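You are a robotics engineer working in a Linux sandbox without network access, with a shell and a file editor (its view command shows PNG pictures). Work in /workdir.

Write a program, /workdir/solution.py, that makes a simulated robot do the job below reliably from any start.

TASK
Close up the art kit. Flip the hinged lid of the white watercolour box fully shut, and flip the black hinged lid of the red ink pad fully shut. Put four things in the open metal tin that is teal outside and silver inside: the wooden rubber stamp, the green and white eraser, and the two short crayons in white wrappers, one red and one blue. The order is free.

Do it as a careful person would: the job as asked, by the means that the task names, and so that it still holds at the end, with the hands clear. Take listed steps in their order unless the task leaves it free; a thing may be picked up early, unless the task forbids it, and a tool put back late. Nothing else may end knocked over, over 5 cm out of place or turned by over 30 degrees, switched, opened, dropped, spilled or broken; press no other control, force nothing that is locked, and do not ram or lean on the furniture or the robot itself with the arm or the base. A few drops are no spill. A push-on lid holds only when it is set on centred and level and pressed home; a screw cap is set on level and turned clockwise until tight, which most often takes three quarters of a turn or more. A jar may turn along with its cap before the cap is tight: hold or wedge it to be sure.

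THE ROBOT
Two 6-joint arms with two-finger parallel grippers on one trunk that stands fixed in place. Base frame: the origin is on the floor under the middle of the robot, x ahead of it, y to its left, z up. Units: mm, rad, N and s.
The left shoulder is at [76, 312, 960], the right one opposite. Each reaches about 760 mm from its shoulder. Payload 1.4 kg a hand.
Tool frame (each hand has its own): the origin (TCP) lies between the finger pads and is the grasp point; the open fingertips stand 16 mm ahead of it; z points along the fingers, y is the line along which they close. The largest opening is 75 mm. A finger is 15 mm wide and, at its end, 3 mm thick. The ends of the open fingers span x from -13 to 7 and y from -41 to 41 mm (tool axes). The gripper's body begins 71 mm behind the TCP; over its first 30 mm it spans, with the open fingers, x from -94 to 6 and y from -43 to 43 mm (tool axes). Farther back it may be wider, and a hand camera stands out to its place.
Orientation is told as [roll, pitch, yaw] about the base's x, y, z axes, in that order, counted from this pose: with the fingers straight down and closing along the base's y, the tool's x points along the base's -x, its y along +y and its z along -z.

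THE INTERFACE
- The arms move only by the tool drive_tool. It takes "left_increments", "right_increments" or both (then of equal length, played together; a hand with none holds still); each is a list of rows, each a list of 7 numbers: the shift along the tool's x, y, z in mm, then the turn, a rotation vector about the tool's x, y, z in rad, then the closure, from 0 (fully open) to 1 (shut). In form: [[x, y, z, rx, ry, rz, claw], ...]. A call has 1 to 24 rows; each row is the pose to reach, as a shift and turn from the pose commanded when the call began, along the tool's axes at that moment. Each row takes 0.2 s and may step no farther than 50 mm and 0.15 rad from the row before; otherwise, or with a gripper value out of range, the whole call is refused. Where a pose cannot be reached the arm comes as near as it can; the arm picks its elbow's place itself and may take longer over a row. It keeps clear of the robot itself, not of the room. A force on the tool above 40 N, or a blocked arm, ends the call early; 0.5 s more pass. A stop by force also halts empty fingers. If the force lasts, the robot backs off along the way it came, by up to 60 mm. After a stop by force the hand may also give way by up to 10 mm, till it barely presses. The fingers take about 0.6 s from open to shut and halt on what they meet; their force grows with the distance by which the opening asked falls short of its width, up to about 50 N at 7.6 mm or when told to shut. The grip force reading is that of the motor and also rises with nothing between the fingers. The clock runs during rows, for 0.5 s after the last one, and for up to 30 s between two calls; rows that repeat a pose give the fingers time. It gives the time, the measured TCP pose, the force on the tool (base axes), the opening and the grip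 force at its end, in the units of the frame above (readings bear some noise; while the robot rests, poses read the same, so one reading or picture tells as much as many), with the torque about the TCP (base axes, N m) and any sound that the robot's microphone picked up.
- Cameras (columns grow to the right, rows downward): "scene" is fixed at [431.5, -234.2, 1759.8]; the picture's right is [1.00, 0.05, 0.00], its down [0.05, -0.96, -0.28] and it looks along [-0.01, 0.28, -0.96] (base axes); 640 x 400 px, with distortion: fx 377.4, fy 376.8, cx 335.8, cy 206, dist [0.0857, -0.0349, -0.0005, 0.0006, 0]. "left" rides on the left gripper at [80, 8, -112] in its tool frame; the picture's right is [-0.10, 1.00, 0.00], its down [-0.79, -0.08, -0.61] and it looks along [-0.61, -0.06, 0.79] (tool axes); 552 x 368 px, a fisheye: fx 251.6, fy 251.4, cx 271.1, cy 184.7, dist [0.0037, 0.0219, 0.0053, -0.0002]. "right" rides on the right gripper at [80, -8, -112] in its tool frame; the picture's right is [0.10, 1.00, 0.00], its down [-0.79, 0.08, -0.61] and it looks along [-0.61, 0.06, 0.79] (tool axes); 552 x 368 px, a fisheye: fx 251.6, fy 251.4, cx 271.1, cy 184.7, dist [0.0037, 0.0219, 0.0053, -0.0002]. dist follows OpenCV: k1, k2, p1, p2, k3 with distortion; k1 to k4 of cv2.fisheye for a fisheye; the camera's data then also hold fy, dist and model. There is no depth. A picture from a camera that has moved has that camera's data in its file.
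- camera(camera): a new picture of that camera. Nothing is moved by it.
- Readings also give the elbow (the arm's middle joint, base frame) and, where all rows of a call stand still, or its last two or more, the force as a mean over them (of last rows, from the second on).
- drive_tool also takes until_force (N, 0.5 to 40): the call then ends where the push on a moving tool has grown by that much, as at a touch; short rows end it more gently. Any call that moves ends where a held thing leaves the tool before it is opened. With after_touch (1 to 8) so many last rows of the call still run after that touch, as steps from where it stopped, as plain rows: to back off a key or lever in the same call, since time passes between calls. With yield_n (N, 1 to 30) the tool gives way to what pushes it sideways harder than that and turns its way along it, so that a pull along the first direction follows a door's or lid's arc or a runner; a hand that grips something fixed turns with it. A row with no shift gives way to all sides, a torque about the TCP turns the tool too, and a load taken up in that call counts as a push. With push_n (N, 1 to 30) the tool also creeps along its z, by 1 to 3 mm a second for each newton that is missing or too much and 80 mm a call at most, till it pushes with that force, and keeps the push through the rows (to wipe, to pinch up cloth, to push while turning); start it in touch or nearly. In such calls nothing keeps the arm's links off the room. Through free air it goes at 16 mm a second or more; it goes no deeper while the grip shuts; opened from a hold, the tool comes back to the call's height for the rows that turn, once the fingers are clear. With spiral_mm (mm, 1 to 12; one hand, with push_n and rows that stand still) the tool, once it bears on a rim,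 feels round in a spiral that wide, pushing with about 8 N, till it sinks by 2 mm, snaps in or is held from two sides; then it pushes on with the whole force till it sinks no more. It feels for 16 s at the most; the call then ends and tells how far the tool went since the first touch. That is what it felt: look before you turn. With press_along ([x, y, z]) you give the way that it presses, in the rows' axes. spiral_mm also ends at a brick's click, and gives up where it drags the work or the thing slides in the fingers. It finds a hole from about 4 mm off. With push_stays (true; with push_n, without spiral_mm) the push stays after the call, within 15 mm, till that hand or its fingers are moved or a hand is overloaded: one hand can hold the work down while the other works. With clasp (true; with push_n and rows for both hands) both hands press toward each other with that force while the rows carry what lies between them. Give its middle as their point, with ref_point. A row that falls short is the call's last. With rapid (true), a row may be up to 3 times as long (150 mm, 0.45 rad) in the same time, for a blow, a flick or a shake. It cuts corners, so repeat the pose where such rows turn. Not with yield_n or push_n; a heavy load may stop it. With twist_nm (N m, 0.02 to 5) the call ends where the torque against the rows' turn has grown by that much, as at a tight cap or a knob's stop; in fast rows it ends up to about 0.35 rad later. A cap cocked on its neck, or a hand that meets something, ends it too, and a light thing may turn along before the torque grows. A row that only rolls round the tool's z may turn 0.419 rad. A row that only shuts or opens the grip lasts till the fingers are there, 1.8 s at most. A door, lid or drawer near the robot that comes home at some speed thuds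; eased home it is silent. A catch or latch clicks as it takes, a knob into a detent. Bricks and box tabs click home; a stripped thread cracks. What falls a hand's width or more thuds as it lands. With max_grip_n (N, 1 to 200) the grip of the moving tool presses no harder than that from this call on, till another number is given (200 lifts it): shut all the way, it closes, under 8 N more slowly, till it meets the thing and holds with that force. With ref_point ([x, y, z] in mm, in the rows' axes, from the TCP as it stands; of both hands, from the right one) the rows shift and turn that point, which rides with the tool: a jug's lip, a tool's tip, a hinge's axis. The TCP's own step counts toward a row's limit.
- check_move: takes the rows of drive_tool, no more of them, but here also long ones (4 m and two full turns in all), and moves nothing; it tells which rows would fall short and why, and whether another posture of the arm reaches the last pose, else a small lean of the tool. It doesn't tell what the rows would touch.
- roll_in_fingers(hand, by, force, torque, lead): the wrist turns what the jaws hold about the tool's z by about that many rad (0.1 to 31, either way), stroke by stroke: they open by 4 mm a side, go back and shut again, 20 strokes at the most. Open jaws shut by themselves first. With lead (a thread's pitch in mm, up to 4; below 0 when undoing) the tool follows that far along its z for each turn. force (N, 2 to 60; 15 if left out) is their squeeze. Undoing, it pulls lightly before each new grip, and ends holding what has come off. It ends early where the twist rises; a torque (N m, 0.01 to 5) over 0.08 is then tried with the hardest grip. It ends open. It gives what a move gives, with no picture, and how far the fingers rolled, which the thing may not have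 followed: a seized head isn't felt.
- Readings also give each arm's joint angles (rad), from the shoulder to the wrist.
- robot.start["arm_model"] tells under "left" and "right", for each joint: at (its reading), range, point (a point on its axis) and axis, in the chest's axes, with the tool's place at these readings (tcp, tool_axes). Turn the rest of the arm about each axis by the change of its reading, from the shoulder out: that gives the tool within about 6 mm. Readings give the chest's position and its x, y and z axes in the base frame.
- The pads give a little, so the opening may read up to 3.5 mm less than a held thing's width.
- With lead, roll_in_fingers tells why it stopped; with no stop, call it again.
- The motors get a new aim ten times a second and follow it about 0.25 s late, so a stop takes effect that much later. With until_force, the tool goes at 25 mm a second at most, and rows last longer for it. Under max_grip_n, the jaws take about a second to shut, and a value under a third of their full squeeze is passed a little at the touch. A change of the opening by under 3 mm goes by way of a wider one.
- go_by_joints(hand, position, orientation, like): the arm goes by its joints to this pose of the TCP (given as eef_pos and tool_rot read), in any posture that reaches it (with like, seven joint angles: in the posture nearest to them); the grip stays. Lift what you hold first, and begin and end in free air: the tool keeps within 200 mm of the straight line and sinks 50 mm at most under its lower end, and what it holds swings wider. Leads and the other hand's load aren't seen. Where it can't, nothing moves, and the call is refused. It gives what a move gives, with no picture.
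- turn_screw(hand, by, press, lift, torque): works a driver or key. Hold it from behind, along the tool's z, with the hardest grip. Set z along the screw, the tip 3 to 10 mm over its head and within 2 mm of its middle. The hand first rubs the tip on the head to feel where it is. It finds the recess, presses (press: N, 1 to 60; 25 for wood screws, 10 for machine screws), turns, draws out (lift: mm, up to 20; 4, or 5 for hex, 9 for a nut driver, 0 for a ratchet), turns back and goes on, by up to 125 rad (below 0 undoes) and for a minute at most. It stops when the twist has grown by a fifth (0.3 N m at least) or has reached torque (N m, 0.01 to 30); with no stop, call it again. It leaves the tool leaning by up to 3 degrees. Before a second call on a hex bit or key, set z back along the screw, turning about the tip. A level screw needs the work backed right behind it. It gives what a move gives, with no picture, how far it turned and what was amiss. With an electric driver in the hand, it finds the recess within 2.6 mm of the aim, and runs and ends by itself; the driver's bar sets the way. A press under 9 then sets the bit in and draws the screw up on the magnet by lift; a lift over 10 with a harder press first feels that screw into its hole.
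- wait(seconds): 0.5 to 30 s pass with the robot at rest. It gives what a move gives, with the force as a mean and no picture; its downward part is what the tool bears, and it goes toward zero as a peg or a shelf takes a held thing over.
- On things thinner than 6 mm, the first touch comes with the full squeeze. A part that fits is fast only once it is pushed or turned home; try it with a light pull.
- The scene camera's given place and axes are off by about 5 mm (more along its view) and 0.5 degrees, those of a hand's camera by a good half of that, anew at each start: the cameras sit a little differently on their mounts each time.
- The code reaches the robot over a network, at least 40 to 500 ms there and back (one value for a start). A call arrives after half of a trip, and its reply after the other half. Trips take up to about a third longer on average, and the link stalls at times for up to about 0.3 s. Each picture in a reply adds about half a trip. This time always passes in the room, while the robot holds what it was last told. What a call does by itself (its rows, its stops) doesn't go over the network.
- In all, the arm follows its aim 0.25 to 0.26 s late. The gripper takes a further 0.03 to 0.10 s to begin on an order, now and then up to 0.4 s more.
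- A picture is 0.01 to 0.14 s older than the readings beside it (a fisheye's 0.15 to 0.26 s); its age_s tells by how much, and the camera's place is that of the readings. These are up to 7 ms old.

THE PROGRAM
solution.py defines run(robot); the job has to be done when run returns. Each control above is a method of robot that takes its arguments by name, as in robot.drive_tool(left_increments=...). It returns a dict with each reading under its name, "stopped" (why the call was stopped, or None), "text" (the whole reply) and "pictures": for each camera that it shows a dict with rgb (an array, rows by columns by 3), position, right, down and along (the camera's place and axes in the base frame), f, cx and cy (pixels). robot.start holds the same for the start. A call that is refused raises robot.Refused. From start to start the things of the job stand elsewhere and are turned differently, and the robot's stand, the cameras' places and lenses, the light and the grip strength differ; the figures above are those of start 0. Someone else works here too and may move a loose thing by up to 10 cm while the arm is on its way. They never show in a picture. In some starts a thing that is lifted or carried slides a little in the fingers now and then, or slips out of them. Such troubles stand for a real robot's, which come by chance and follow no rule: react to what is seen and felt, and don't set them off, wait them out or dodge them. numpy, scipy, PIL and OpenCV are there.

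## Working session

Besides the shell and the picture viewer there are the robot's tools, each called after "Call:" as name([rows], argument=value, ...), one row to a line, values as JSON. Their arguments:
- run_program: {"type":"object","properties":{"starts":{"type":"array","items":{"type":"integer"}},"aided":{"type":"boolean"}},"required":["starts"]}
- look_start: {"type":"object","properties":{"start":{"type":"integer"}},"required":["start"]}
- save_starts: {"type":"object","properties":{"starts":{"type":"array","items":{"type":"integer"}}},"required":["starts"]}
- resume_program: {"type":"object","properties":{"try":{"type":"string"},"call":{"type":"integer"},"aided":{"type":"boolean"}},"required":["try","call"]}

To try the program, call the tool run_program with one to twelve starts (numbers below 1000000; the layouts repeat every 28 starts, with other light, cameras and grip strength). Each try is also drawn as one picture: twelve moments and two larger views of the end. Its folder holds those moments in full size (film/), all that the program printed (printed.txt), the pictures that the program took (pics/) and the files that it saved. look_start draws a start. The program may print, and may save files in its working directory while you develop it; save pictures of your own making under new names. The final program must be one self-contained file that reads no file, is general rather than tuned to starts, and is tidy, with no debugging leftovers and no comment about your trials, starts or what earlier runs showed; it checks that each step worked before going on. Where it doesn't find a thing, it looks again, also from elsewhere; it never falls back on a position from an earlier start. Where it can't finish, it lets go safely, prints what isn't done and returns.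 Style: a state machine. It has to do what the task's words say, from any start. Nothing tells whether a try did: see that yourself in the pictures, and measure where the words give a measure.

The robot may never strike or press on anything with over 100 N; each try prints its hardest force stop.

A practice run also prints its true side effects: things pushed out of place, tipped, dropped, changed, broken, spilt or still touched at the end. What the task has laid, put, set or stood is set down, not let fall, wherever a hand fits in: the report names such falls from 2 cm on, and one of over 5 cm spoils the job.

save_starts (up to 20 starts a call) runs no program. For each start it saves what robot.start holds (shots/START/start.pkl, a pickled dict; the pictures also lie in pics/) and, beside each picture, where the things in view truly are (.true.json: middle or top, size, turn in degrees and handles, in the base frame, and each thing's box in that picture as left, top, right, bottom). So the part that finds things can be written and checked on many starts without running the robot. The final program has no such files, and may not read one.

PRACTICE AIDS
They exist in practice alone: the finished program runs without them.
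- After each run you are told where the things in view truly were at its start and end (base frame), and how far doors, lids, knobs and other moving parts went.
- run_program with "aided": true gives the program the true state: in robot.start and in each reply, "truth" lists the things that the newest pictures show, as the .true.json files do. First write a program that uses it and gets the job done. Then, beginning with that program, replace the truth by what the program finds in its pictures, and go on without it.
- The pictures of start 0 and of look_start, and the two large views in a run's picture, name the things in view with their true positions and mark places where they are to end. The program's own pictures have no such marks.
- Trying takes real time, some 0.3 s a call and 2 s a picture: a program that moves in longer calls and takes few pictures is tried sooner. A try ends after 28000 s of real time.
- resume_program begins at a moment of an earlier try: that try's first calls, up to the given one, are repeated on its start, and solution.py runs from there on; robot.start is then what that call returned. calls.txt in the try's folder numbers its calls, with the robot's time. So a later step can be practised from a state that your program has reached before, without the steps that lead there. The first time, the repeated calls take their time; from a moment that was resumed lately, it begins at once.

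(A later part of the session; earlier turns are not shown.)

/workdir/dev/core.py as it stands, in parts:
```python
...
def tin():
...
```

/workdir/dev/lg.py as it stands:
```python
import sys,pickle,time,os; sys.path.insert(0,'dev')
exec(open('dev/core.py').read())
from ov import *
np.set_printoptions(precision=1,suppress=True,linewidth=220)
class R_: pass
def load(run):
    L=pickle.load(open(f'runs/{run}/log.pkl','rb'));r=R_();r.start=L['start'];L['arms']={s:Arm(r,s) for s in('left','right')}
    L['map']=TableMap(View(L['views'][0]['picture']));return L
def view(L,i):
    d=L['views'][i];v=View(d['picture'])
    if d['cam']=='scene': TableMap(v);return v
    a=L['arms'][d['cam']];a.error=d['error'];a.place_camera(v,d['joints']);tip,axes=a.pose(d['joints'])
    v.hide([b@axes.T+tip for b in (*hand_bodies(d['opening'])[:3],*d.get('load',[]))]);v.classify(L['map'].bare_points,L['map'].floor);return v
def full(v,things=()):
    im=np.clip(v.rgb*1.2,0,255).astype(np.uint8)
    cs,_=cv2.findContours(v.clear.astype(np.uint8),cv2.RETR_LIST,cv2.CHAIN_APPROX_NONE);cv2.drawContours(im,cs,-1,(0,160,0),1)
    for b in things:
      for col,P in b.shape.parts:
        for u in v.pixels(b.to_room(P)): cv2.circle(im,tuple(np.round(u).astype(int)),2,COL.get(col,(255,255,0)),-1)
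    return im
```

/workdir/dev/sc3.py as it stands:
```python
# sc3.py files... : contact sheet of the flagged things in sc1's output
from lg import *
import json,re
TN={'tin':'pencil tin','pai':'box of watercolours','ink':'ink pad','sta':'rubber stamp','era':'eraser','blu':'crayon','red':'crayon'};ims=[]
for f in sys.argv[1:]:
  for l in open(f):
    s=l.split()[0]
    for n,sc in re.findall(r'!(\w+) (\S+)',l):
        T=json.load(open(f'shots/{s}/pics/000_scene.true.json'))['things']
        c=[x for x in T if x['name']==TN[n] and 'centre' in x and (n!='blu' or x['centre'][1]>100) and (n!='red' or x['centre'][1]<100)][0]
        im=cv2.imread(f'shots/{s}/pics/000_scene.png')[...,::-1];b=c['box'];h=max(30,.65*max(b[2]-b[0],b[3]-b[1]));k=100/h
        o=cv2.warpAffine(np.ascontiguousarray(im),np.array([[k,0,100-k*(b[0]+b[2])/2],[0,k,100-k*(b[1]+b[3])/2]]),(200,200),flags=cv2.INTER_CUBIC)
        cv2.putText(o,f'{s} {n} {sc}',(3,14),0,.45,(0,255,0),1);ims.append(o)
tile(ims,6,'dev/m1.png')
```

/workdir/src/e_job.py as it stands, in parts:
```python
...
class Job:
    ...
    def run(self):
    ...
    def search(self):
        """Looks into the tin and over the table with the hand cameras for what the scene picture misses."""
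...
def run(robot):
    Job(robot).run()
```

Call:
run_program(starts=[62,74,226,230,229,236,228,212,201,209,221,204], aided=true)

```text
start 62: the program ran to its end; ended at 240 s after 132 calls; force stops 0; side effects: none; picture: runs/022_start62/film.png
truly, at the start (base frame, mm): paint box lid middle [529.0, 320.0, 792.0], turned to 95.0 degrees (shut 0.0, open 180.0); ink pad lid middle [530.0, -208.0, 793.0], turned to 100.1 degrees (shut 0.0, open 180.0); rubber stamp middle [335.0, 294.0, 784.0], turned 91.0 degrees; tin top [447.0, 79.0, 754.0], turned 87.0 degrees; eraser middle [518.0, -112.0, 756.0], turned 156.0 degrees; crayon middle [358.0, 391.0, 754.0], turned -168.0 degrees; crayon middle [344.0, -188.0, 754.0], turned 82.0 degrees; pencil tin middle [447.0, 79.0, 778.0], turned 87.0 degrees; box of watercolours middle [486.0, 320.0, 756.0], turned -90.0 degrees; ink pad middle [530.0, -256.0, 756.0], turned 0.0 degrees; mulberry pencil middle [616.0, 78.0, 754.0], turned -91.0 degrees
truly, at the end (base frame, mm): paint box lid middle [486.0, 320.0, 764.0], turned to -0.0 degrees (shut 0.0, open 180.0); ink pad lid middle [533.0, -258.0, 764.0], turned to -0.0 degrees (shut 0.0, open 180.0); rubber stamp middle [395.0, 139.0, 788.0], turned 87.0 degrees; tin top [448.0, 77.0, 754.0], turned 87.0 degrees; eraser middle [473.0, 16.0, 760.0], turned -138.0 degrees; crayon middle [397.0, 66.0, 758.0], turned 132.0 degrees; crayon middle [462.0, 78.0, 758.0], turned -3.0 degrees; box of watercolours middle [486.0, 320.0, 756.0], turned -90.0 degrees
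truly, parts that move: paint box lid turns from 0 (shut) to 180 (open) degrees: 95 at the start, -0 to 95 on the way, -0 at the end; ink pad lid turns from 0 (shut) to 180 (open) degrees: 100.1 at the start, -0 to 100.1 on the way, -0 at the end; swatch book cover turns from 0 (shut) to 185 (open) degrees: -0 at the start, -0 to -0 on the way, -0 at the end

start 74: the program ran to its end; ended at 277 s after 144 calls; force stops 0; side effects: none; picture: runs/022_start74/film.png
truly, at the start (base frame, mm): paint box lid middle [579.0, 320.0, 792.0], turned to 95.0 degrees (shut 0.0, open 180.0); ink pad lid middle [580.0, -208.0, 793.0], turned to 100.1 degrees (shut 0.0, open 180.0); rubber stamp middle [406.0, 233.0, 784.0], turned 164.0 degrees; tin top [499.0, 76.0, 754.0], turned 4.0 degrees; eraser middle [523.0, -153.0, 756.0], turned -36.0 degrees; crayon middle [446.0, 328.0, 754.0], turned 138.0 degrees; crayon middle [398.0, -130.0, 754.0], turned -51.0 degrees; pencil tin middle [499.0, 76.0, 778.0], turned 4.0 degrees; box of watercolours middle [536.0, 320.0, 756.0], turned -90.0 degrees; ink pad middle [580.0, -256.0, 756.0], turned 0.0 degrees
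truly, at the end (base frame, mm): paint box lid middle [538.0, 320.0, 764.0], turned to -0.0 degrees (shut 0.0, open 180.0); ink pad lid middle [582.0, -259.0, 764.0], turned to -0.0 degrees (shut 0.0, open 180.0); rubber stamp middle [436.0, 115.0, 788.0], turned 115.0 degrees; tin top [499.0, 76.0, 754.0], turned 4.0 degrees; eraser middle [498.0, 62.0, 760.0], turned 49.0 degrees; crayon middle [437.0, 45.0, 758.0], turned 139.0 degrees; crayon middle [533.0, 35.0, 758.0], turned 27.0 degrees; box of watercolours middle [538.0, 320.0, 756.0], turned -90.0 degrees
truly, parts that move: paint box lid turns from 0 (shut) to 180 (open) degrees: 95 at the start, -0 to 95 on the way, -0 at the end; ink pad lid turns from 0 (shut) to 180 (open) degrees: 100.1 at the start, -0 to 100.1 on the way, -0 at the end; swatch book cover turns from 0 (shut) to 185 (open) degrees: -0 at the start, -0 to -0 on the way, -0 at the end

start 226: the program ran to its end; ended at 264 s after 133 calls; force stops 0; side effects: none; picture: runs/022_start226/film.png
truly, at the start (base frame, mm): paint box lid middle [579.0, 270.0, 792.0], turned to 95.0 degrees (shut 0.0, open 180.0); ink pad lid middle [580.0, -258.0, 793.0], turned to 100.1 degrees (shut 0.0, open 180.0); rubber stamp middle [456.0, 227.0, 784.0], turned 43.0 degrees; tin top [462.0, 50.0, 754.0], turned -96.0 degrees; eraser middle [508.0, -216.0, 756.0], turned -38.0 degrees; crayon middle [430.0, 363.0, 754.0], turned 137.0 degrees; crayon middle [383.0, -142.0, 754.0], turned -75.0 degrees; pencil tin middle [462.0, 50.0, 778.0], turned -96.0 degrees; ink pad middle [580.0, -306.0, 756.0], turned 0.0 degrees; box of watercolours middle [536.0, 270.0, 756.0], turned -90.0 degrees; mulberry pencil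 middle [666.0, 28.0, 754.0], turned -91.0 degrees
truly, at the end (base frame, mm): paint box lid middle [537.0, 270.0, 764.0], turned to -0.0 degrees (shut 0.0, open 180.0); ink pad lid middle [581.0, -311.0, 764.0], turned to -0.0 degrees (shut 0.0, open 180.0); rubber stamp middle [424.0, 113.0, 788.0], turned -5.0 degrees; tin top [462.0, 50.0, 754.0], turned -96.0 degrees; eraser middle [487.0, -15.0, 760.0], turned 40.0 degrees; crayon middle [410.0, 42.0, 758.0], turned 129.0 degrees; crayon middle [481.0, 51.0, 758.0], turned 152.0 degrees
truly, parts that move: paint box lid turns from 0 (shut) to 180 (open) degrees: 95 at the start, -0 to 95 on the way, -0 at the end; ink pad lid turns from 0 (shut) to 180 (open) degrees: 100.1 at the start, -0 to 100.1 on the way, -0 at the end; swatch book cover turns from 0 (shut) to 185 (open) degrees: -0 at the start, -0 to -0 on the way, -0 at the end

start 230: the program ran to its end; ended at 279 s after 133 calls; force stops 0; side effects: none; picture: runs/022_start230/film.png
truly, at the start (base frame, mm): paint box lid middle [529.0, 320.0, 792.0], turned to 95.0 degrees (shut 0.0, open 180.0); ink pad lid middle [530.0, -208.0, 793.0], turned to 100.1 degrees (shut 0.0, open 180.0); rubber stamp middle [335.0, 294.0, 784.0], turned 91.0 degrees; tin top [447.0, 79.0, 754.0], turned 87.0 degrees; eraser middle [518.0, -112.0, 756.0], turned 156.0 degrees; crayon middle [358.0, 391.0, 754.0], turned -168.0 degrees; crayon middle [344.0, -188.0, 754.0], turned 82.0 degrees; pencil tin middle [447.0, 79.0, 778.0], turned 87.0 degrees; ink pad middle [530.0, -256.0, 756.0], turned 0.0 degrees; box of watercolours middle [486.0, 320.0, 756.0], turned -90.0 degrees; mulberry pencil middle [616.0, 78.0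, 754.0], turned -91.0 degrees; tangerine pencil middle [626.0, -246.0, 754.0], turned -88.0 degrees; fuchsia pencil middle [637.0, 94.0, 754.0], turned -89.0 degrees; magenta pencil middle [652.0, -238.0, 754.0], turned -91.0 degrees; carmine pencil middle [657.0, 80.0, 754.0], turned -92.0 degrees; rose pink pencil middle [678.0, -230.0, 754.0], turned -87.0 degrees
truly, at the end (base frame, mm): paint box lid middle [487.0, 320.0, 764.0], turned to -0.0 degrees (shut 0.0, open 180.0); ink pad lid middle [533.0, -258.0, 764.0], turned to -0.0 degrees (shut 0.0, open 180.0); rubber stamp middle [392.0, 143.0, 788.0], turned 87.0 degrees; tin top [447.0, 79.0, 754.0], turned 87.0 degrees; eraser middle [473.0, 19.0, 760.0], turned -138.0 degrees; crayon middle [400.0, 71.0, 758.0], turned 131.0 degrees; crayon middle [398.0, 21.0, 758.0], turned 132.0 degrees; box of watercolours middle [487.0, 320.0, 756.0], turned -90.0 degrees
truly, parts that move: paint box lid turns from 0 (shut) to 180 (open) degrees: 95 at the start, -0 to 95 on the way, -0 at the end; ink pad lid turns from 0 (shut) to 180 (open) degrees: 100.1 at the start, -0 to 100.1 on the way, -0 at the end; swatch book cover turns from 0 (shut) to 185 (open) degrees: -0 at the start, -0 to -0 on the way, -0 at the end

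start 229: the program ran to its end; ended at 270 s after 135 calls; force stops 0; side effects: none; picture: runs/022_start229/film.png
truly, at the start (base frame, mm): paint box lid middle [629.0, 270.0, 792.0], turned to 95.0 degrees (shut 0.0, open 180.0); ink pad lid middle [630.0, -258.0, 793.0], turned to 100.1 degrees (shut 0.0, open 180.0); rubber stamp middle [476.0, 193.0, 784.0], turned -29.0 degrees; tin top [587.0, 16.0, 754.0], turned -96.0 degrees; eraser middle [627.0, -199.0, 756.0], turned 124.0 degrees; crayon middle [495.0, 463.0, 754.0], turned -92.0 degrees; crayon middle [452.0, -258.0, 754.0], turned 47.0 degrees; pencil tin middle [587.0, 16.0, 778.0], turned -96.0 degrees; box of watercolours middle [586.0, 270.0, 756.0], turned -90.0 degrees; ink pad middle [630.0, -306.0, 756.0], turned 0.0 degrees
truly, at the end (base frame, mm): paint box lid middle [586.0, 270.0, 764.0], turned to -0.0 degrees (shut 0.0, open 180.0); ink pad lid middle [631.0, -310.0, 764.0], turned to -0.0 degrees (shut 0.0, open 180.0); rubber stamp middle [546.0, 77.0, 788.0], turned -51.0 degrees; tin top [587.0, 15.0, 754.0], turned -96.0 degrees; eraser middle [533.0, -39.0, 760.0], turned 152.0 degrees; crayon middle [552.0, 4.0, 758.0], turned 129.0 degrees; crayon middle [611.0, -34.0, 758.0], turned 40.0 degrees
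truly, parts that move: paint box lid turns from 0 (shut) to 180 (open) degrees: 95 at the start, -0 to 95 on the way, -0 at the end; ink pad lid turns from 0 (shut) to 180 (open) degrees: 100.1 at the start, -0 to 100.1 on the way, -0 at the end; swatch book cover turns from 0 (shut) to 185 (open) degrees: -0 at the start, -0 to -0 on the way, -0 at the end

start 236: the program ran to its end; ended at 272 s after 133 calls; force stops 0; side effects: none; picture: runs/022_start236/film.png
truly, at the start (base frame, mm): paint box lid middle [579.0, 220.0, 792.0], turned to 95.0 degrees (shut 0.0, open 180.0); ink pad lid middle [580.0, -308.0, 793.0], turned to 100.1 degrees (shut 0.0, open 180.0); rubber stamp middle [413.0, 109.0, 784.0], turned 66.0 degrees; tin top [520.0, -50.0, 754.0], turned -90.0 degrees; eraser middle [456.0, -218.0, 756.0], turned -106.0 degrees; crayon middle [461.0, 379.0, 754.0], turned -104.0 degrees; crayon middle [419.0, -372.0, 754.0], turned 99.0 degrees; pencil tin middle [520.0, -50.0, 778.0], turned -90.0 degrees; ink pad middle [580.0, -356.0, 756.0], turned 0.0 degrees; box of watercolours middle [536.0, 220.0, 756.0], turned -90.0 degrees; tangerine pencil middle [676.0, -346.0, 754.0], turned -88.0 degrees; mulberry pencil middle [666.0, -22.0, 754.0], turned -91.0 degrees; magenta pencil middle [702.0, -338.0, 754.0], turned -91.0 degrees
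truly, at the end (base frame, mm): paint box lid middle [536.0, 220.0, 764.0], turned to -0.0 degrees (shut 0.0, open 180.0); ink pad lid middle [581.0, -359.0, 764.0], turned to -0.0 degrees (shut 0.0, open 180.0); rubber stamp middle [478.0, 6.0, 788.0], turned 90.0 degrees; tin top [520.0, -50.0, 754.0], turned -90.0 degrees; eraser middle [564.0, -95.0, 760.0], turned -158.0 degrees; crayon middle [486.0, -82.0, 758.0], turned 135.0 degrees; crayon middle [545.0, -55.0, 758.0], turned -134.0 degrees
truly, parts that move: paint box lid turns from 0 (shut) to 180 (open) degrees: 95 at the start, -0 to 95 on the way, -0 at the end; ink pad lid turns from 0 (shut) to 180 (open) degrees: 100.1 at the start, -0 to 100.1 on the way, -0 at the end; swatch book cover turns from 0 (shut) to 185 (open) degrees: -0 at the start, -0 to -0 on the way, -0 at the end

start 228: the program ran to its end; ended at 318 s after 137 calls; force stops 0; side effects: none; picture: runs/022_start228/film.png
truly, at the start (base frame, mm): paint box lid middle [529.0, 220.0, 792.0], turned to 95.0 degrees (shut 0.0, open 180.0); ink pad lid middle [530.0, -308.0, 793.0], turned to 100.1 degrees (shut 0.0, open 180.0); rubber stamp middle [360.0, 140.0, 784.0], turned -94.0 degrees; tin top [470.0, -22.0, 754.0], turned -175.0 degrees; eraser middle [367.0, -380.0, 756.0], turned 28.0 degrees; crayon middle [357.0, 244.0, 754.0], turned -167.0 degrees; crayon middle [475.0, -221.0, 754.0], turned 100.0 degrees; pencil tin middle [470.0, -22.0, 778.0], turned -175.0 degrees; ink pad middle [530.0, -356.0, 756.0], turned 0.0 degrees; box of watercolours middle [486.0, 220.0, 756.0], turned -90.0 degrees; tangerine pencil middle [626.0, -346.0, 754.0], turned -88.0 degrees; mulberry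 pencil middle [616.0, -22.0, 754.0], turned -91.0 degrees; magenta pencil middle [652.0, -338.0, 754.0], turned -91.0 degrees; fuchsia pencil middle [636.0, -6.0, 754.0], turned -89.0 degrees; rose pink pencil middle [678.0, -330.0, 754.0], turned -87.0 degrees; carmine pencil middle [657.0, -20.0, 754.0], turned -92.0 degrees
truly, at the end (base frame, mm): paint box lid middle [486.0, 220.0, 764.0], turned to -0.0 degrees (shut 0.0, open 180.0); ink pad lid middle [531.0, -359.0, 764.0], turned to -0.0 degrees (shut 0.0, open 180.0); rubber stamp middle [406.0, 14.0, 788.0], turned -109.0 degrees; tin top [470.0, -22.0, 754.0], turned -175.0 degrees; eraser middle [413.0, -70.0, 760.0], turned 5.0 degrees; crayon middle [475.0, 25.0, 758.0], turned 140.0 degrees; crayon middle [487.0, -69.0, 758.0], turned -130.0 degrees; ink pad middle [531.0, -359.0, 756.0], turned 0.0 degrees; box of watercolours middle [486.0, 220.0, 756.0], turned -90.0 degrees
truly, parts that move: paint box lid turns from 0 (shut) to 180 (open) degrees: 95 at the start, -0 to 95 on the way, -0 at the end; ink pad lid turns from 0 (shut) to 180 (open) degrees: 100.1 at the start, -0 to 100.1 on the way, -0 at the end; swatch book cover turns from 0 (shut) to 185 (open) degrees: -0 at the start, -0 to -0 on the way, -0 at the end

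start 212: the program ran to its end; ended at 249 s after 133 calls; force stops 0; side effects: none; picture: runs/022_start212/film.png
truly, at the start (base frame, mm): paint box lid middle [529.0, 270.0, 792.0], turned to 95.0 degrees (shut 0.0, open 180.0); ink pad lid middle [530.0, -258.0, 793.0], turned to 100.1 degrees (shut 0.0, open 180.0); rubber stamp middle [346.0, 208.0, 784.0], turned -87.0 degrees; tin top [470.0, 0.0, 754.0], turned -90.0 degrees; eraser middle [538.0, -190.0, 756.0], turned 74.0 degrees; crayon middle [345.0, 409.0, 754.0], turned 71.0 degrees; crayon middle [347.0, -132.0, 754.0], turned 83.0 degrees; pencil tin middle [470.0, 0.0, 778.0], turned -90.0 degrees; ink pad middle [530.0, -306.0, 756.0], turned 0.0 degrees; box of watercolours middle [486.0, 270.0, 756.0], turned -90.0 degrees; mulberry pencil middle [616.0, 28.0, 754.0], turned -91.0 degrees; fuchsia pencil middle [636.0, 44.0, 754.0], turned -89.0 degrees; carmine pencil middle [657.0, 30.0, 754.0], turned -92.0 degrees; tangerine pencil middle [626.0, -296.0, 754.0], turned -88.0 degrees; magenta pencil middle [652.0, -288.0, 754.0], turned -91.0 degrees; white pencil middle [678.0, 50.0, 754.0], turned -90.0 degrees
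truly, at the end (base frame, mm): paint box lid middle [487.0, 270.0, 764.0], turned to -0.0 degrees (shut 0.0, open 180.0); ink pad lid middle [533.0, -310.0, 764.0], turned to -0.0 degrees (shut 0.0, open 180.0); rubber stamp middle [425.0, 61.0, 788.0], turned -89.0 degrees; tin top [471.0, 0.0, 754.0], turned -90.0 degrees; eraser middle [502.0, -59.0, 760.0], turned 45.0 degrees; crayon middle [423.0, -18.0, 758.0], turned -46.0 degrees; crayon middle [468.0, -19.0, 758.0], turned 90.0 degrees; ink pad middle [533.0, -310.0, 756.0], turned 1.0 degrees; box of watercolours middle [487.0, 270.0, 756.0], turned -90.0 degrees
truly, parts that move: paint box lid turns from 0 (shut) to 180 (open) degrees: 95 at the start, -0 to 95 on the way, -0 at the end; ink pad lid turns from 0 (shut) to 180 (open) degrees: 100.1 at the start, -0 to 100.1 on the way, -0 at the end; swatch book cover turns from 0 (shut) to 185 (open) degrees: -0 at the start, -0 to -0 on the way, -0 at the end

start 201: the program ran to its end; ended at 256 s after 131 calls; force stops 0; side effects: none; picture: runs/022_start201/film.png
truly, at the start (base frame, mm): paint box lid middle [629.0, 270.0, 792.0], turned to 95.0 degrees (shut 0.0, open 180.0); ink pad lid middle [630.0, -258.0, 793.0], turned to 100.1 degrees (shut 0.0, open 180.0); rubber stamp middle [476.0, 193.0, 784.0], turned -29.0 degrees; tin top [587.0, 16.0, 754.0], turned -96.0 degrees; eraser middle [627.0, -199.0, 756.0], turned 124.0 degrees; crayon middle [495.0, 463.0, 754.0], turned -92.0 degrees; crayon middle [452.0, -258.0, 754.0], turned 47.0 degrees; pencil tin middle [587.0, 16.0, 778.0], turned -96.0 degrees; box of watercolours middle [586.0, 270.0, 756.0], turned -90.0 degrees; ink pad middle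 [630.0, -306.0, 756.0], turned 0.0 degrees
truly, at the end (base frame, mm): paint box lid middle [587.0, 270.0, 764.0], turned to -0.0 degrees (shut 0.0, open 180.0); ink pad lid middle [631.0, -311.0, 764.0], turned to -0.0 degrees (shut 0.0, open 180.0); rubber stamp middle [547.0, 79.0, 788.0], turned -52.0 degrees; tin top [587.0, 15.0, 754.0], turned -96.0 degrees; eraser middle [537.0, -41.0, 760.0], turned 152.0 degrees; crayon middle [549.0, 7.0, 758.0], turned 130.0 degrees; crayon middle [626.0, -37.0, 758.0], turned 40.0 degrees
truly, parts that move: paint box lid turns from 0 (shut) to 180 (open) degrees: 95 at the start, -0 to 95 on the way, -0 at the end; ink pad lid turns from 0 (shut) to 180 (open) degrees: 100.1 at the start, -0 to 100.1 on the way, -0 at the end; swatch book cover turns from 0 (shut) to 185 (open) degrees: -0 at the start, -0 to -0 on the way, -0 at the end

start 209: the program ran to its end; ended at 248 s after 132 calls; force stops 0; side effects: none; picture: runs/022_start209/film.png
truly, at the start (base frame, mm): paint box lid middle [579.0, 270.0, 792.0], turned to 95.0 degrees (shut 0.0, open 180.0); ink pad lid middle [580.0, -258.0, 793.0], turned to 100.1 degrees (shut 0.0, open 180.0); rubber stamp middle [473.0, 151.0, 784.0], turned 157.0 degrees; tin top [467.0, -13.0, 754.0], turned -83.0 degrees; eraser middle [475.0, -310.0, 756.0], turned 144.0 degrees; crayon middle [417.0, 322.0, 754.0], turned 39.0 degrees; crayon middle [514.0, -221.0, 754.0], turned 165.0 degrees; pencil tin middle [467.0, -13.0, 778.0], turned -83.0 degrees; ink pad middle [580.0, -306.0, 756.0], turned 0.0 degrees; box of watercolours middle [536.0, 270.0, 756.0], turned -90.0 degrees; tangerine pencil middle [676.0, -296.0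, 754.0], turned -88.0 degrees; magenta pencil middle [702.0, -288.0, 754.0], turned -91.0 degrees; mulberry pencil middle [666.0, 28.0, 754.0], turned -91.0 degrees; rose pink pencil middle [728.0, -280.0, 754.0], turned -87.0 degrees
truly, at the end (base frame, mm): paint box lid middle [536.0, 270.0, 764.0], turned to -0.0 degrees (shut 0.0, open 180.0); ink pad lid middle [581.0, -309.0, 764.0], turned to -0.0 degrees (shut 0.0, open 180.0); rubber stamp middle [417.0, 35.0, 788.0], turned 52.0 degrees; tin top [467.0, -13.0, 754.0], turned -83.0 degrees; eraser middle [427.0, -67.0, 760.0], turned -150.0 degrees; crayon middle [506.0, 41.0, 758.0], turned -38.0 degrees; crayon middle [483.0, -75.0, 758.0], turned -150.0 degrees
truly, parts that move: paint box lid turns from 0 (shut) to 180 (open) degrees: 95 at the start, -0 to 95 on the way, -0 at the end; ink pad lid turns from 0 (shut) to 180 (open) degrees: 100.1 at the start, -0 to 100.1 on the way, -0 at the end; swatch book cover turns from 0 (shut) to 185 (open) degrees: -0 at the start, -0 to -0 on the way, -0 at the end

start 221: the program ran to its end; ended at 241 s after 127 calls; force stops 0; side effects: none; picture: runs/022_start221/film.png
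truly, at the start (base frame, mm): paint box lid middle [579.0, 270.0, 792.0], turned to 95.0 degrees (shut 0.0, open 180.0); ink pad lid middle [580.0, -258.0, 793.0], turned to 100.1 degrees (shut 0.0, open 180.0); rubber stamp middle [410.0, 214.0, 784.0], turned 131.0 degrees; tin top [514.0, 21.0, 754.0], turned 77.0 degrees; eraser middle [469.0, -294.0, 756.0], turned 20.0 degrees; crayon middle [424.0, 446.0, 754.0], turned 21.0 degrees; crayon middle [394.0, -249.0, 754.0], turned 112.0 degrees; pencil tin middle [514.0, 21.0, 778.0], turned 77.0 degrees; ink pad middle [580.0, -306.0, 756.0], turned 0.0 degrees; tangerine pencil middle [676.0, -296.0, 754.0], turned -88.0 degrees; box of watercolours middle [536.0, 270.0, 756.0], turned -90.0 degrees; magenta pencil middle [702.0, -288.0, 754.0], turned -91.0 degrees; mulberry pencil middle [666.0, 28.0, 754.0], turned -91.0 degrees; rose pink pencil middle [728.0, -280.0, 754.0], turned -87.0 degrees
truly, at the end (base frame, mm): paint box lid middle [539.0, 270.0, 764.0], turned to -0.0 degrees (shut 0.0, open 180.0); ink pad lid middle [581.0, -310.0, 764.0], turned to -0.0 degrees (shut 0.0, open 180.0); rubber stamp middle [485.0, 87.0, 788.0], turned 103.0 degrees; tin top [514.0, 21.0, 754.0], turned 77.0 degrees; eraser middle [515.0, -42.0, 760.0], turned 10.0 degrees; crayon middle [462.0, 17.0, 758.0], turned -57.0 degrees; crayon middle [541.0, 14.0, 758.0], turned -147.0 degrees
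truly, parts that move: paint box lid turns from 0 (shut) to 180 (open) degrees: 95 at the start, -0 to 95 on the way, -0 at the end; ink pad lid turns from 0 (shut) to 180 (open) degrees: 100.1 at the start, -0 to 100.1 on the way, -0 at the end; swatch book cover turns from 0 (shut) to 185 (open) degrees: -0 at the start, -0 to -0 on the way, -0 at the end

start 204: the program ran to its end; ended at 231 s after 126 calls; force stops 0; side effects: none; picture: runs/022_start204/film.png
truly, at the start (base frame, mm): paint box lid middle [629.0, 270.0, 792.0], turned to 95.0 degrees (shut 0.0, open 180.0); ink pad lid middle [630.0, -258.0, 793.0], turned to 100.1 degrees (shut 0.0, open 180.0); rubber stamp middle [440.0, 199.0, 784.0], turned -130.0 degrees; tin top [562.0, 18.0, 754.0], turned -11.0 degrees; eraser middle [566.0, -152.0, 756.0], turned 11.0 degrees; crayon middle [500.0, 369.0, 754.0], turned 40.0 degrees; crayon middle [485.0, -217.0, 754.0], turned -28.0 degrees; pencil tin middle [562.0, 18.0, 778.0], turned -11.0 degrees; ink pad middle [630.0, -306.0, 756.0], turned 0.0 degrees
truly, at the end (base frame, mm): paint box lid middle [588.0, 270.0, 764.0], turned to -0.0 degrees (shut 0.0, open 180.0); ink pad lid middle [632.0, -311.0, 764.0], turned to -0.0 degrees (shut 0.0, open 180.0); rubber stamp middle [500.0, 81.0, 788.0], turned -122.0 degrees; tin top [562.0, 18.0, 754.0], turned -11.0 degrees; eraser middle [561.0, 3.0, 760.0], turned 34.0 degrees; crayon middle [497.0, -1.0, 758.0], turned -56.0 degrees; crayon middle [609.0, -18.0, 758.0], turned 57.0 degrees
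truly, parts that move: paint box lid turns from 0 (shut) to 180 (open) degrees: 95 at the start, -0 to 95 on the way, -0 at the end; ink pad lid turns from 0 (shut) to 180 (open) degrees: 100.1 at the start, -0 to 100.1 on the way, -0 at the end; swatch book cover turns from 0 (shut) to 185 (open) degrees: -0 at the start, -0 to -0 on the way, -0 at the end
```

```bash
cd /workdir && cat > dev/an.py <<'E'
# an.py run... : only the unusual lines of the digest
import sys,subprocess,re
for l in subprocess.run(['python3','dev/sm.py',*sys.argv[1:]],capture_output=True,text=True).stdout.split('\n'):
    if l.startswith('=='): run=l[3:];continue
    x=l.replace('{thud}','').replace('{Both lids are shut and all four things are in the tin.}','').replace('{}','')
    x2=re.sub(r'fl\.\d+','',x)
    if '{' in x or 'UNCAL' in x or 'SEARCH' in x or re.search(r' \.[78]\d\(',x2) or re.search(r'T-?(9|\d\d)\.',x) or re.search(r'(sta|era)[12]',x) or re.search(r'sv(9|\d\d)',x): print(run,x[:330])
E
python3 dev/an.py 022
```

```text
022_start204 red cr@101: red 1(0,2) red 1(0,2) g[-30 0 -28.1] T-3.0 w7.0 <mv13 sv2> T-12.0 red 1(-4,2) END t=231 cpu=38  
022_start209 red cr@109: red 1(-2,-16) red 1(-2,-16) g[-10 0 -15.3] T1.9 w6.8 T1.8 red .77(-3,-14) END t=247 cpu=46  
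022_start212 red cr@106: red .99(-6,-10) red 1(-5,-9) g[-30 0 82.1] T-1.0 w6.4 UNCAL UNCAL T-1.0 red .99(-4,-11) END t=249 cpu=44  
022_start228 eraser@76: era 1(-5,2) era 1(-5,2) g[-10 0 27.2] T-0.5 w0.0 {eraser: the fingers shut to 0 mm} RECOVER@84 era 1(-6,1)
022_start229 red cr@108: red .96(11,-10) red .99(11,-9) g[-30 0 46.9] T-3.4 w6.9 T-3.0 red 1(10,-7) red .86(72,19) END t=270 cpu=40  
022_start74 eraser@82: era 1(-3,12) era 1(-2,12) g[-20 0 -36.3] T-2.6 w0.0 {eraser: the fingers shut to 0 mm} RECOVER@91 era .91(-1,10)
```

Call:
save_starts(starts=[240,241,242,243,244,245,246,247,248,249,250,251,252,253,254,255,256,257,258,259])

```text
shots/240: start.pkl, pics/000_scene.true.json, pics/000_right.true.json, pics/000_left.true.json
shots/241: start.pkl, pics/000_scene.true.json, pics/000_right.true.json, pics/000_left.true.json
shots/242: start.pkl, pics/000_scene.true.json, pics/000_right.true.json, pics/000_left.true.json
shots/243: start.pkl, pics/000_scene.true.json, pics/000_right.true.json, pics/000_left.true.json
shots/244: start.pkl, pics/000_scene.true.json, pics/000_right.true.json, pics/000_left.true.json
shots/245: start.pkl, pics/000_scene.true.json, pics/000_right.true.json, pics/000_left.true.json
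shots/246: start.pkl, pics/000_scene.true.json, pics/000_right.true.json, pics/000_left.true.json
shots/247: start.pkl, pics/000_scene.true.json, pics/000_right.true.json, pics/000_left.true.json
shots/248: start.pkl, pics/000_scene.true.json, pics/000_right.true.json, pics/000_left.true.json
shots/249: start.pkl, pics/000_scene.true.json, pics/000_right.true.json, pics/000_left.true.json
shots/250: start.pkl, pics/000_scene.true.json, pics/000_right.true.json, pics/000_left.true.json
shots/251: start.pkl, pics/000_scene.true.json, pics/000_right.true.json, pics/000_left.true.json
shots/252: start.pkl, pics/000_scene.true.json, pics/000_right.true.json, pics/000_left.true.json
shots/253: start.pkl, pics/000_scene.true.json, pics/000_right.true.json, pics/000_left.true.json
shots/254: start.pkl, pics/000_scene.true.json, pics/000_right.true.json, pics/000_left.true.json
shots/255: start.pkl, pics/000_scene.true.json, pics/000_right.true.json, pics/000_left.true.json
shots/256: start.pkl, pics/000_scene.true.json, pics/000_right.true.json, pics/000_left.true.json
shots/257: start.pkl, pics/000_scene.true.json, pics/000_right.true.json, pics/000_left.true.json
shots/258: start.pkl, pics/000_scene.true.json, pics/000_right.true.json, pics/000_left.true.json
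shots/259: start.pkl, pics/000_scene.true.json, pics/000_right.true.json, pics/000_left.true.json
```

Call:
save_starts(starts=[260,261,262,263,264,265,266,267,268,269,270,271,272,273,274,275,276,277,278,279])

```text
shots/260: start.pkl, pics/000_scene.true.json, pics/000_right.true.json, pics/000_left.true.json
shots/261: start.pkl, pics/000_scene.true.json, pics/000_right.true.json, pics/000_left.true.json
shots/262: start.pkl, pics/000_scene.true.json, pics/000_right.true.json, pics/000_left.true.json
shots/263: start.pkl, pics/000_scene.true.json, pics/000_right.true.json, pics/000_left.true.json
shots/264: start.pkl, pics/000_scene.true.json, pics/000_right.true.json, pics/000_left.true.json
shots/265: start.pkl, pics/000_scene.true.json, pics/000_right.true.json, pics/000_left.true.json
shots/266: start.pkl, pics/000_scene.true.json, pics/000_right.true.json, pics/000_left.true.json
shots/267: start.pkl, pics/000_scene.true.json, pics/000_right.true.json, pics/000_left.true.json
shots/268: start.pkl, pics/000_scene.true.json, pics/000_right.true.json, pics/000_left.true.json
shots/269: start.pkl, pics/000_scene.true.json, pics/000_right.true.json, pics/000_left.true.json
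shots/270: start.pkl, pics/000_scene.true.json, pics/000_right.true.json, pics/000_left.true.json
shots/271: start.pkl, pics/000_scene.true.json, pics/000_right.true.json, pics/000_left.true.json
shots/272: start.pkl, pics/000_scene.true.json, pics/000_right.true.json, pics/000_left.true.json
shots/273: start.pkl, pics/000_scene.true.json, pics/000_right.true.json, pics/000_left.true.json
shots/274: start.pkl, pics/000_scene.true.json, pics/000_right.true.json, pics/000_left.true.json
shots/275: start.pkl, pics/000_scene.true.json, pics/000_right.true.json, pics/000_left.true.json
shots/276: start.pkl, pics/000_scene.true.json, pics/000_right.true.json, pics/000_left.true.json
shots/277: start.pkl, pics/000_scene.true.json, pics/000_right.true.json, pics/000_left.true.json
shots/278: start.pkl, pics/000_scene.true.json, pics/000_right.true.json, pics/000_left.true.json
shots/279: start.pkl, pics/000_scene.true.json, pics/000_right.true.json, pics/000_left.true.json
```

Call:
save_starts(starts=[280,281,282,283,284,285,286,287,288,289,290,291,292,293,294,295,296,297,298,299])

```text
shots/280: start.pkl, pics/000_scene.true.json, pics/000_right.true.json, pics/000_left.true.json
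shots/281: start.pkl, pics/000_scene.true.json, pics/000_right.true.json, pics/000_left.true.json
shots/282: start.pkl, pics/000_scene.true.json, pics/000_right.true.json, pics/000_left.true.json
shots/283: start.pkl, pics/000_scene.true.json, pics/000_right.true.json, pics/000_left.true.json
shots/284: start.pkl, pics/000_scene.true.json, pics/000_right.true.json, pics/000_left.true.json
shots/285: start.pkl, pics/000_scene.true.json, pics/000_right.true.json, pics/000_left.true.json
shots/286: start.pkl, pics/000_scene.true.json, pics/000_right.true.json, pics/000_left.true.json
shots/287: start.pkl, pics/000_scene.true.json, pics/000_right.true.json, pics/000_left.true.json
shots/288: start.pkl, pics/000_scene.true.json, pics/000_right.true.json, pics/000_left.true.json
shots/289: start.pkl, pics/000_scene.true.json, pics/000_right.true.json, pics/000_left.true.json
shots/290: start.pkl, pics/000_scene.true.json, pics/000_right.true.json, pics/000_left.true.json
shots/291: start.pkl, pics/000_scene.true.json, pics/000_right.true.json, pics/000_left.true.json
shots/292: start.pkl, pics/000_scene.true.json, pics/000_right.true.json, pics/000_left.true.json
shots/293: start.pkl, pics/000_scene.true.json, pics/000_right.true.json, pics/000_left.true.json
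shots/294: start.pkl, pics/000_scene.true.json, pics/000_right.true.json, pics/000_left.true.json
shots/295: start.pkl, pics/000_scene.true.json, pics/000_right.true.json, pics/000_left.true.json
shots/296: start.pkl, pics/000_scene.true.json, pics/000_right.true.json, pics/000_left.true.json
shots/297: start.pkl, pics/000_scene.true.json, pics/000_right.true.json, pics/000_left.true.json
shots/298: start.pkl, pics/000_scene.true.json, pics/000_right.true.json, pics/000_left.true.json
shots/299: start.pkl, pics/000_scene.true.json, pics/000_right.true.json, pics/000_left.true.json
```

Call:
save_starts(starts=[300,301,302,303,304,305,306,307,308,309,310,311,312,313,314,315,316,317,318,319])

```text
shots/300: start.pkl, pics/000_scene.true.json, pics/000_right.true.json, pics/000_left.true.json
shots/301: start.pkl, pics/000_scene.true.json, pics/000_right.true.json, pics/000_left.true.json
shots/302: start.pkl, pics/000_scene.true.json, pics/000_right.true.json, pics/000_left.true.json
shots/303: start.pkl, pics/000_scene.true.json, pics/000_right.true.json, pics/000_left.true.json
shots/304: start.pkl, pics/000_scene.true.json, pics/000_right.true.json, pics/000_left.true.json
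shots/305: start.pkl, pics/000_scene.true.json, pics/000_right.true.json, pics/000_left.true.json
shots/306: start.pkl, pics/000_scene.true.json, pics/000_right.true.json, pics/000_left.true.json
shots/307: start.pkl, pics/000_scene.true.json, pics/000_right.true.json, pics/000_left.true.json
shots/308: start.pkl, pics/000_scene.true.json, pics/000_right.true.json, pics/000_left.true.json
shots/309: start.pkl, pics/000_scene.true.json, pics/000_right.true.json, pics/000_left.true.json
shots/310: start.pkl, pics/000_scene.true.json, pics/000_right.true.json, pics/000_left.true.json
shots/311: start.pkl, pics/000_scene.true.json, pics/000_right.true.json, pics/000_left.true.json
shots/312: start.pkl, pics/000_scene.true.json, pics/000_right.true.json, pics/000_left.true.json
shots/313: start.pkl, pics/000_scene.true.json, pics/000_right.true.json, pics/000_left.true.json
shots/314: start.pkl, pics/000_scene.true.json, pics/000_right.true.json, pics/000_left.true.json
shots/315: start.pkl, pics/000_scene.true.json, pics/000_right.true.json, pics/000_left.true.json
shots/316: start.pkl, pics/000_scene.true.json, pics/000_right.true.json, pics/000_left.true.json
shots/317: start.pkl, pics/000_scene.true.json, pics/000_right.true.json, pics/000_left.true.json
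shots/318: start.pkl, pics/000_scene.true.json, pics/000_right.true.json, pics/000_left.true.json
shots/319: start.pkl, pics/000_scene.true.json, pics/000_right.true.json, pics/000_left.true.json
```

```bash
cd /workdir && ls && wc -l src/*.py solution.py && cat build.sh
```

```text
build.sh
dev
pics
runs
shots
solution.py
src
start0
   261 src/a_shapes.py
   250 src/b_view.py
   273 src/c_arm.py
   175 src/d_plan.py
   375 src/e_job.py
   123 src/z_debug.py
  1457 solution.py
  2914 total
#!/bin/sh
cd /workdir
cat src/a_shapes.py src/b_view.py src/c_arm.py src/d_plan.py src/e_job.py > solution.py
cp solution.py dev/core.py
[ "$1" = final ] || cat src/z_debug.py >> solution.py
python3 -c "import ast;ast.parse(open('solution.py').read())" && wc -l solution.py
```

```bash
cd /workdir && export OMP_NUM_THREADS=1 OPENBLAS_NUM_THREADS=1; (timeout 560 python3 dev/sc1.py $(seq 240 279) > dev/c1.txt & timeout 560 python3 dev/sc1.py $(seq 280 319) > dev/c2.txt; wait); wc -l dev/c1.txt dev/c2.txt; head -5 dev/c1.txt; grep -c '!' dev/c1.txt dev/c2.txt
```

```text
  40 dev/c1.txt
  40 dev/c2.txt
  80 total
240 edge 317 0.005 tin 99/0/0 pai 97/0/0 ink 95/0/0 sta 97/84/75 era 95/85/0 blu 99/0/0 !red 0/0/70
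241 edge 367 -0.000 tin 100/0/0 pai 93/0/0 ink 96/0/0 sta 97/88/91 era 96/88/0 blu 96/0/0 red 93/0/0
242 edge 369 0.003 tin 99/0/0 pai 98/0/0 ink 86/75/0 sta 99/86/57 era 95/93/0 blu 100/0/0 red 98/0/0
243 edge 366 0.000 !tin 84/0/0 pai 96/0/0 ink 92/0/0 sta 98/79/0 era 97/81/0 blu 94/0/0 red 99/0/0
244 edge 419 -0.000 tin 93/0/0 pai 95/0/0 ink 96/0/0 sta 97/80/0 era 99/93/0 blu 98/0/0 !red 0/0/0
dev/c1.txt:12
dev/c2.txt:9
```

```bash
cd /workdir && grep -h '!' dev/c1.txt dev/c2.txt; awk '{print $3}' dev/c1.txt dev/c2.txt | sort -n | uniq -c | tr '\n' ' '; python3 dev/sc3.py dev/c1.txt dev/c2.txt
```

```text
240 edge 317 0.005 tin 99/0/0 pai 97/0/0 ink 95/0/0 sta 97/84/75 era 95/85/0 blu 99/0/0 !red 0/0/70
243 edge 366 0.000 !tin 84/0/0 pai 96/0/0 ink 92/0/0 sta 98/79/0 era 97/81/0 blu 94/0/0 red 99/0/0
244 edge 419 -0.000 tin 93/0/0 pai 95/0/0 ink 96/0/0 sta 97/80/0 era 99/93/0 blu 98/0/0 !red 0/0/0
246 edge 368 -0.005 tin 100/0/0 pai 99/0/0 ink 99/0/0 sta 100/86/75 era 91/82/0 blu 100/0/0 !red 0/0/48
248 edge 368 0.008 tin 90/0/0 pai 93/0/0 ink 94/0/0 sta 98/89/78 era 97/84/0 !blu 85/0/0 !red 0/0/68
251 edge 368 -0.001 tin 88/0/0 pai 95/0/0 ink 93/0/0 sta 98/89/0 !era 54/78/0 blu 91/0/0 red 98/0/0
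256 edge 512 -0.001 !tin 0/0/64 !pai 0/0/0 !ink 0/0/91 !sta 0/0/66 !era 0/0/0 !blu 0/0/0 !red 0/0/67
257 edge 419 -0.003 tin 100/0/0 pai 90/0/0 ink 93/0/0 sta 95/81/0 era 87/85/0 blu 96/0/0 !red 75/0/0
266 edge 370 0.004 tin 99/0/0 pai 96/0/0 ink 98/0/0 sta 97/80/71 era 98/90/0 blu 98/0/0 !red 0/0/55
268 edge 320 -0.009 tin 99/0/0 pai 95/0/0 ink 93/0/0 sta 97/80/70 era 92/91/0 blu 97/0/0 !red 0/0/66
273 edge 367 0.005 tin 98/0/0 pai 97/0/0 ink 98/0/0 sta 98/83/70 era 96/96/0 blu 99/0/0 !red 85/0/0
274 edge 368 -0.006 tin 99/0/0 pai 98/0/0 ink 93/0/0 sta 98/82/73 era 96/84/0 blu 98/0/0 !red 0/0/50
281 edge 367 0.005 tin 100/0/0 !pai 80/0/0 ink 93/0/0 sta 85/76/82 era 99/86/0 blu 96/0/0 red 100/0/0
287 edge 367 0.001 tin 99/0/0 pai 93/0/0 ink 94/0/0 sta 97/81/70 era 97/91/0 blu 95/0/0 !red 0/0/64
296 edge 321 -0.007 tin 99/0/0 pai 98/0/0 ink 97/0/0 sta 99/82/74 era 95/87/0 blu 99/0/0 !red 78/0/74
299 edge 369 0.003 tin 100/90/0 pai 96/0/0 ink 96/0/0 sta 99/80/69 era 98/94/0 blu 98/0/0 !red 0/0/49
300 edge 415 0.001 tin 97/0/0 pai 98/0/0 ink 89/0/0 sta 99/85/0 era 96/92/0 blu 99/0/0 !red 0/0/0
302 edge 370 0.001 tin 96/0/0 pai 92/0/0 ink 90/0/0 sta 98/81/59 era 96/83/0 !blu 84/0/0 red 95/0/0
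313 edge 418 -0.005 tin 100/0/0 ?pai 0/0/94 ?ink 0/0/96 sta 98/84/0 era 91/79/0 blu 96/0/0 !red 84/0/0
314 edge 318 0.004 tin 100/0/0 pai 98/0/0 ink 92/0/0 sta 99/85/77 era 92/87/0 blu 99/0/0 !red 0/0/70
319 edge 372 0.010 tin 99/0/0 pai 95/0/0 ink 95/0/0 sta 98/79/69 era 99/92/0 blu 97/0/0 !red 74/0/0
      1 317       3 318       1 319       1 320       2 321       1 358       1 366      14 367      13 368      10 369      10 370       4 371       3 372       1 373       1 415       3 418       4 419       5 420       1 421       1 512 
```

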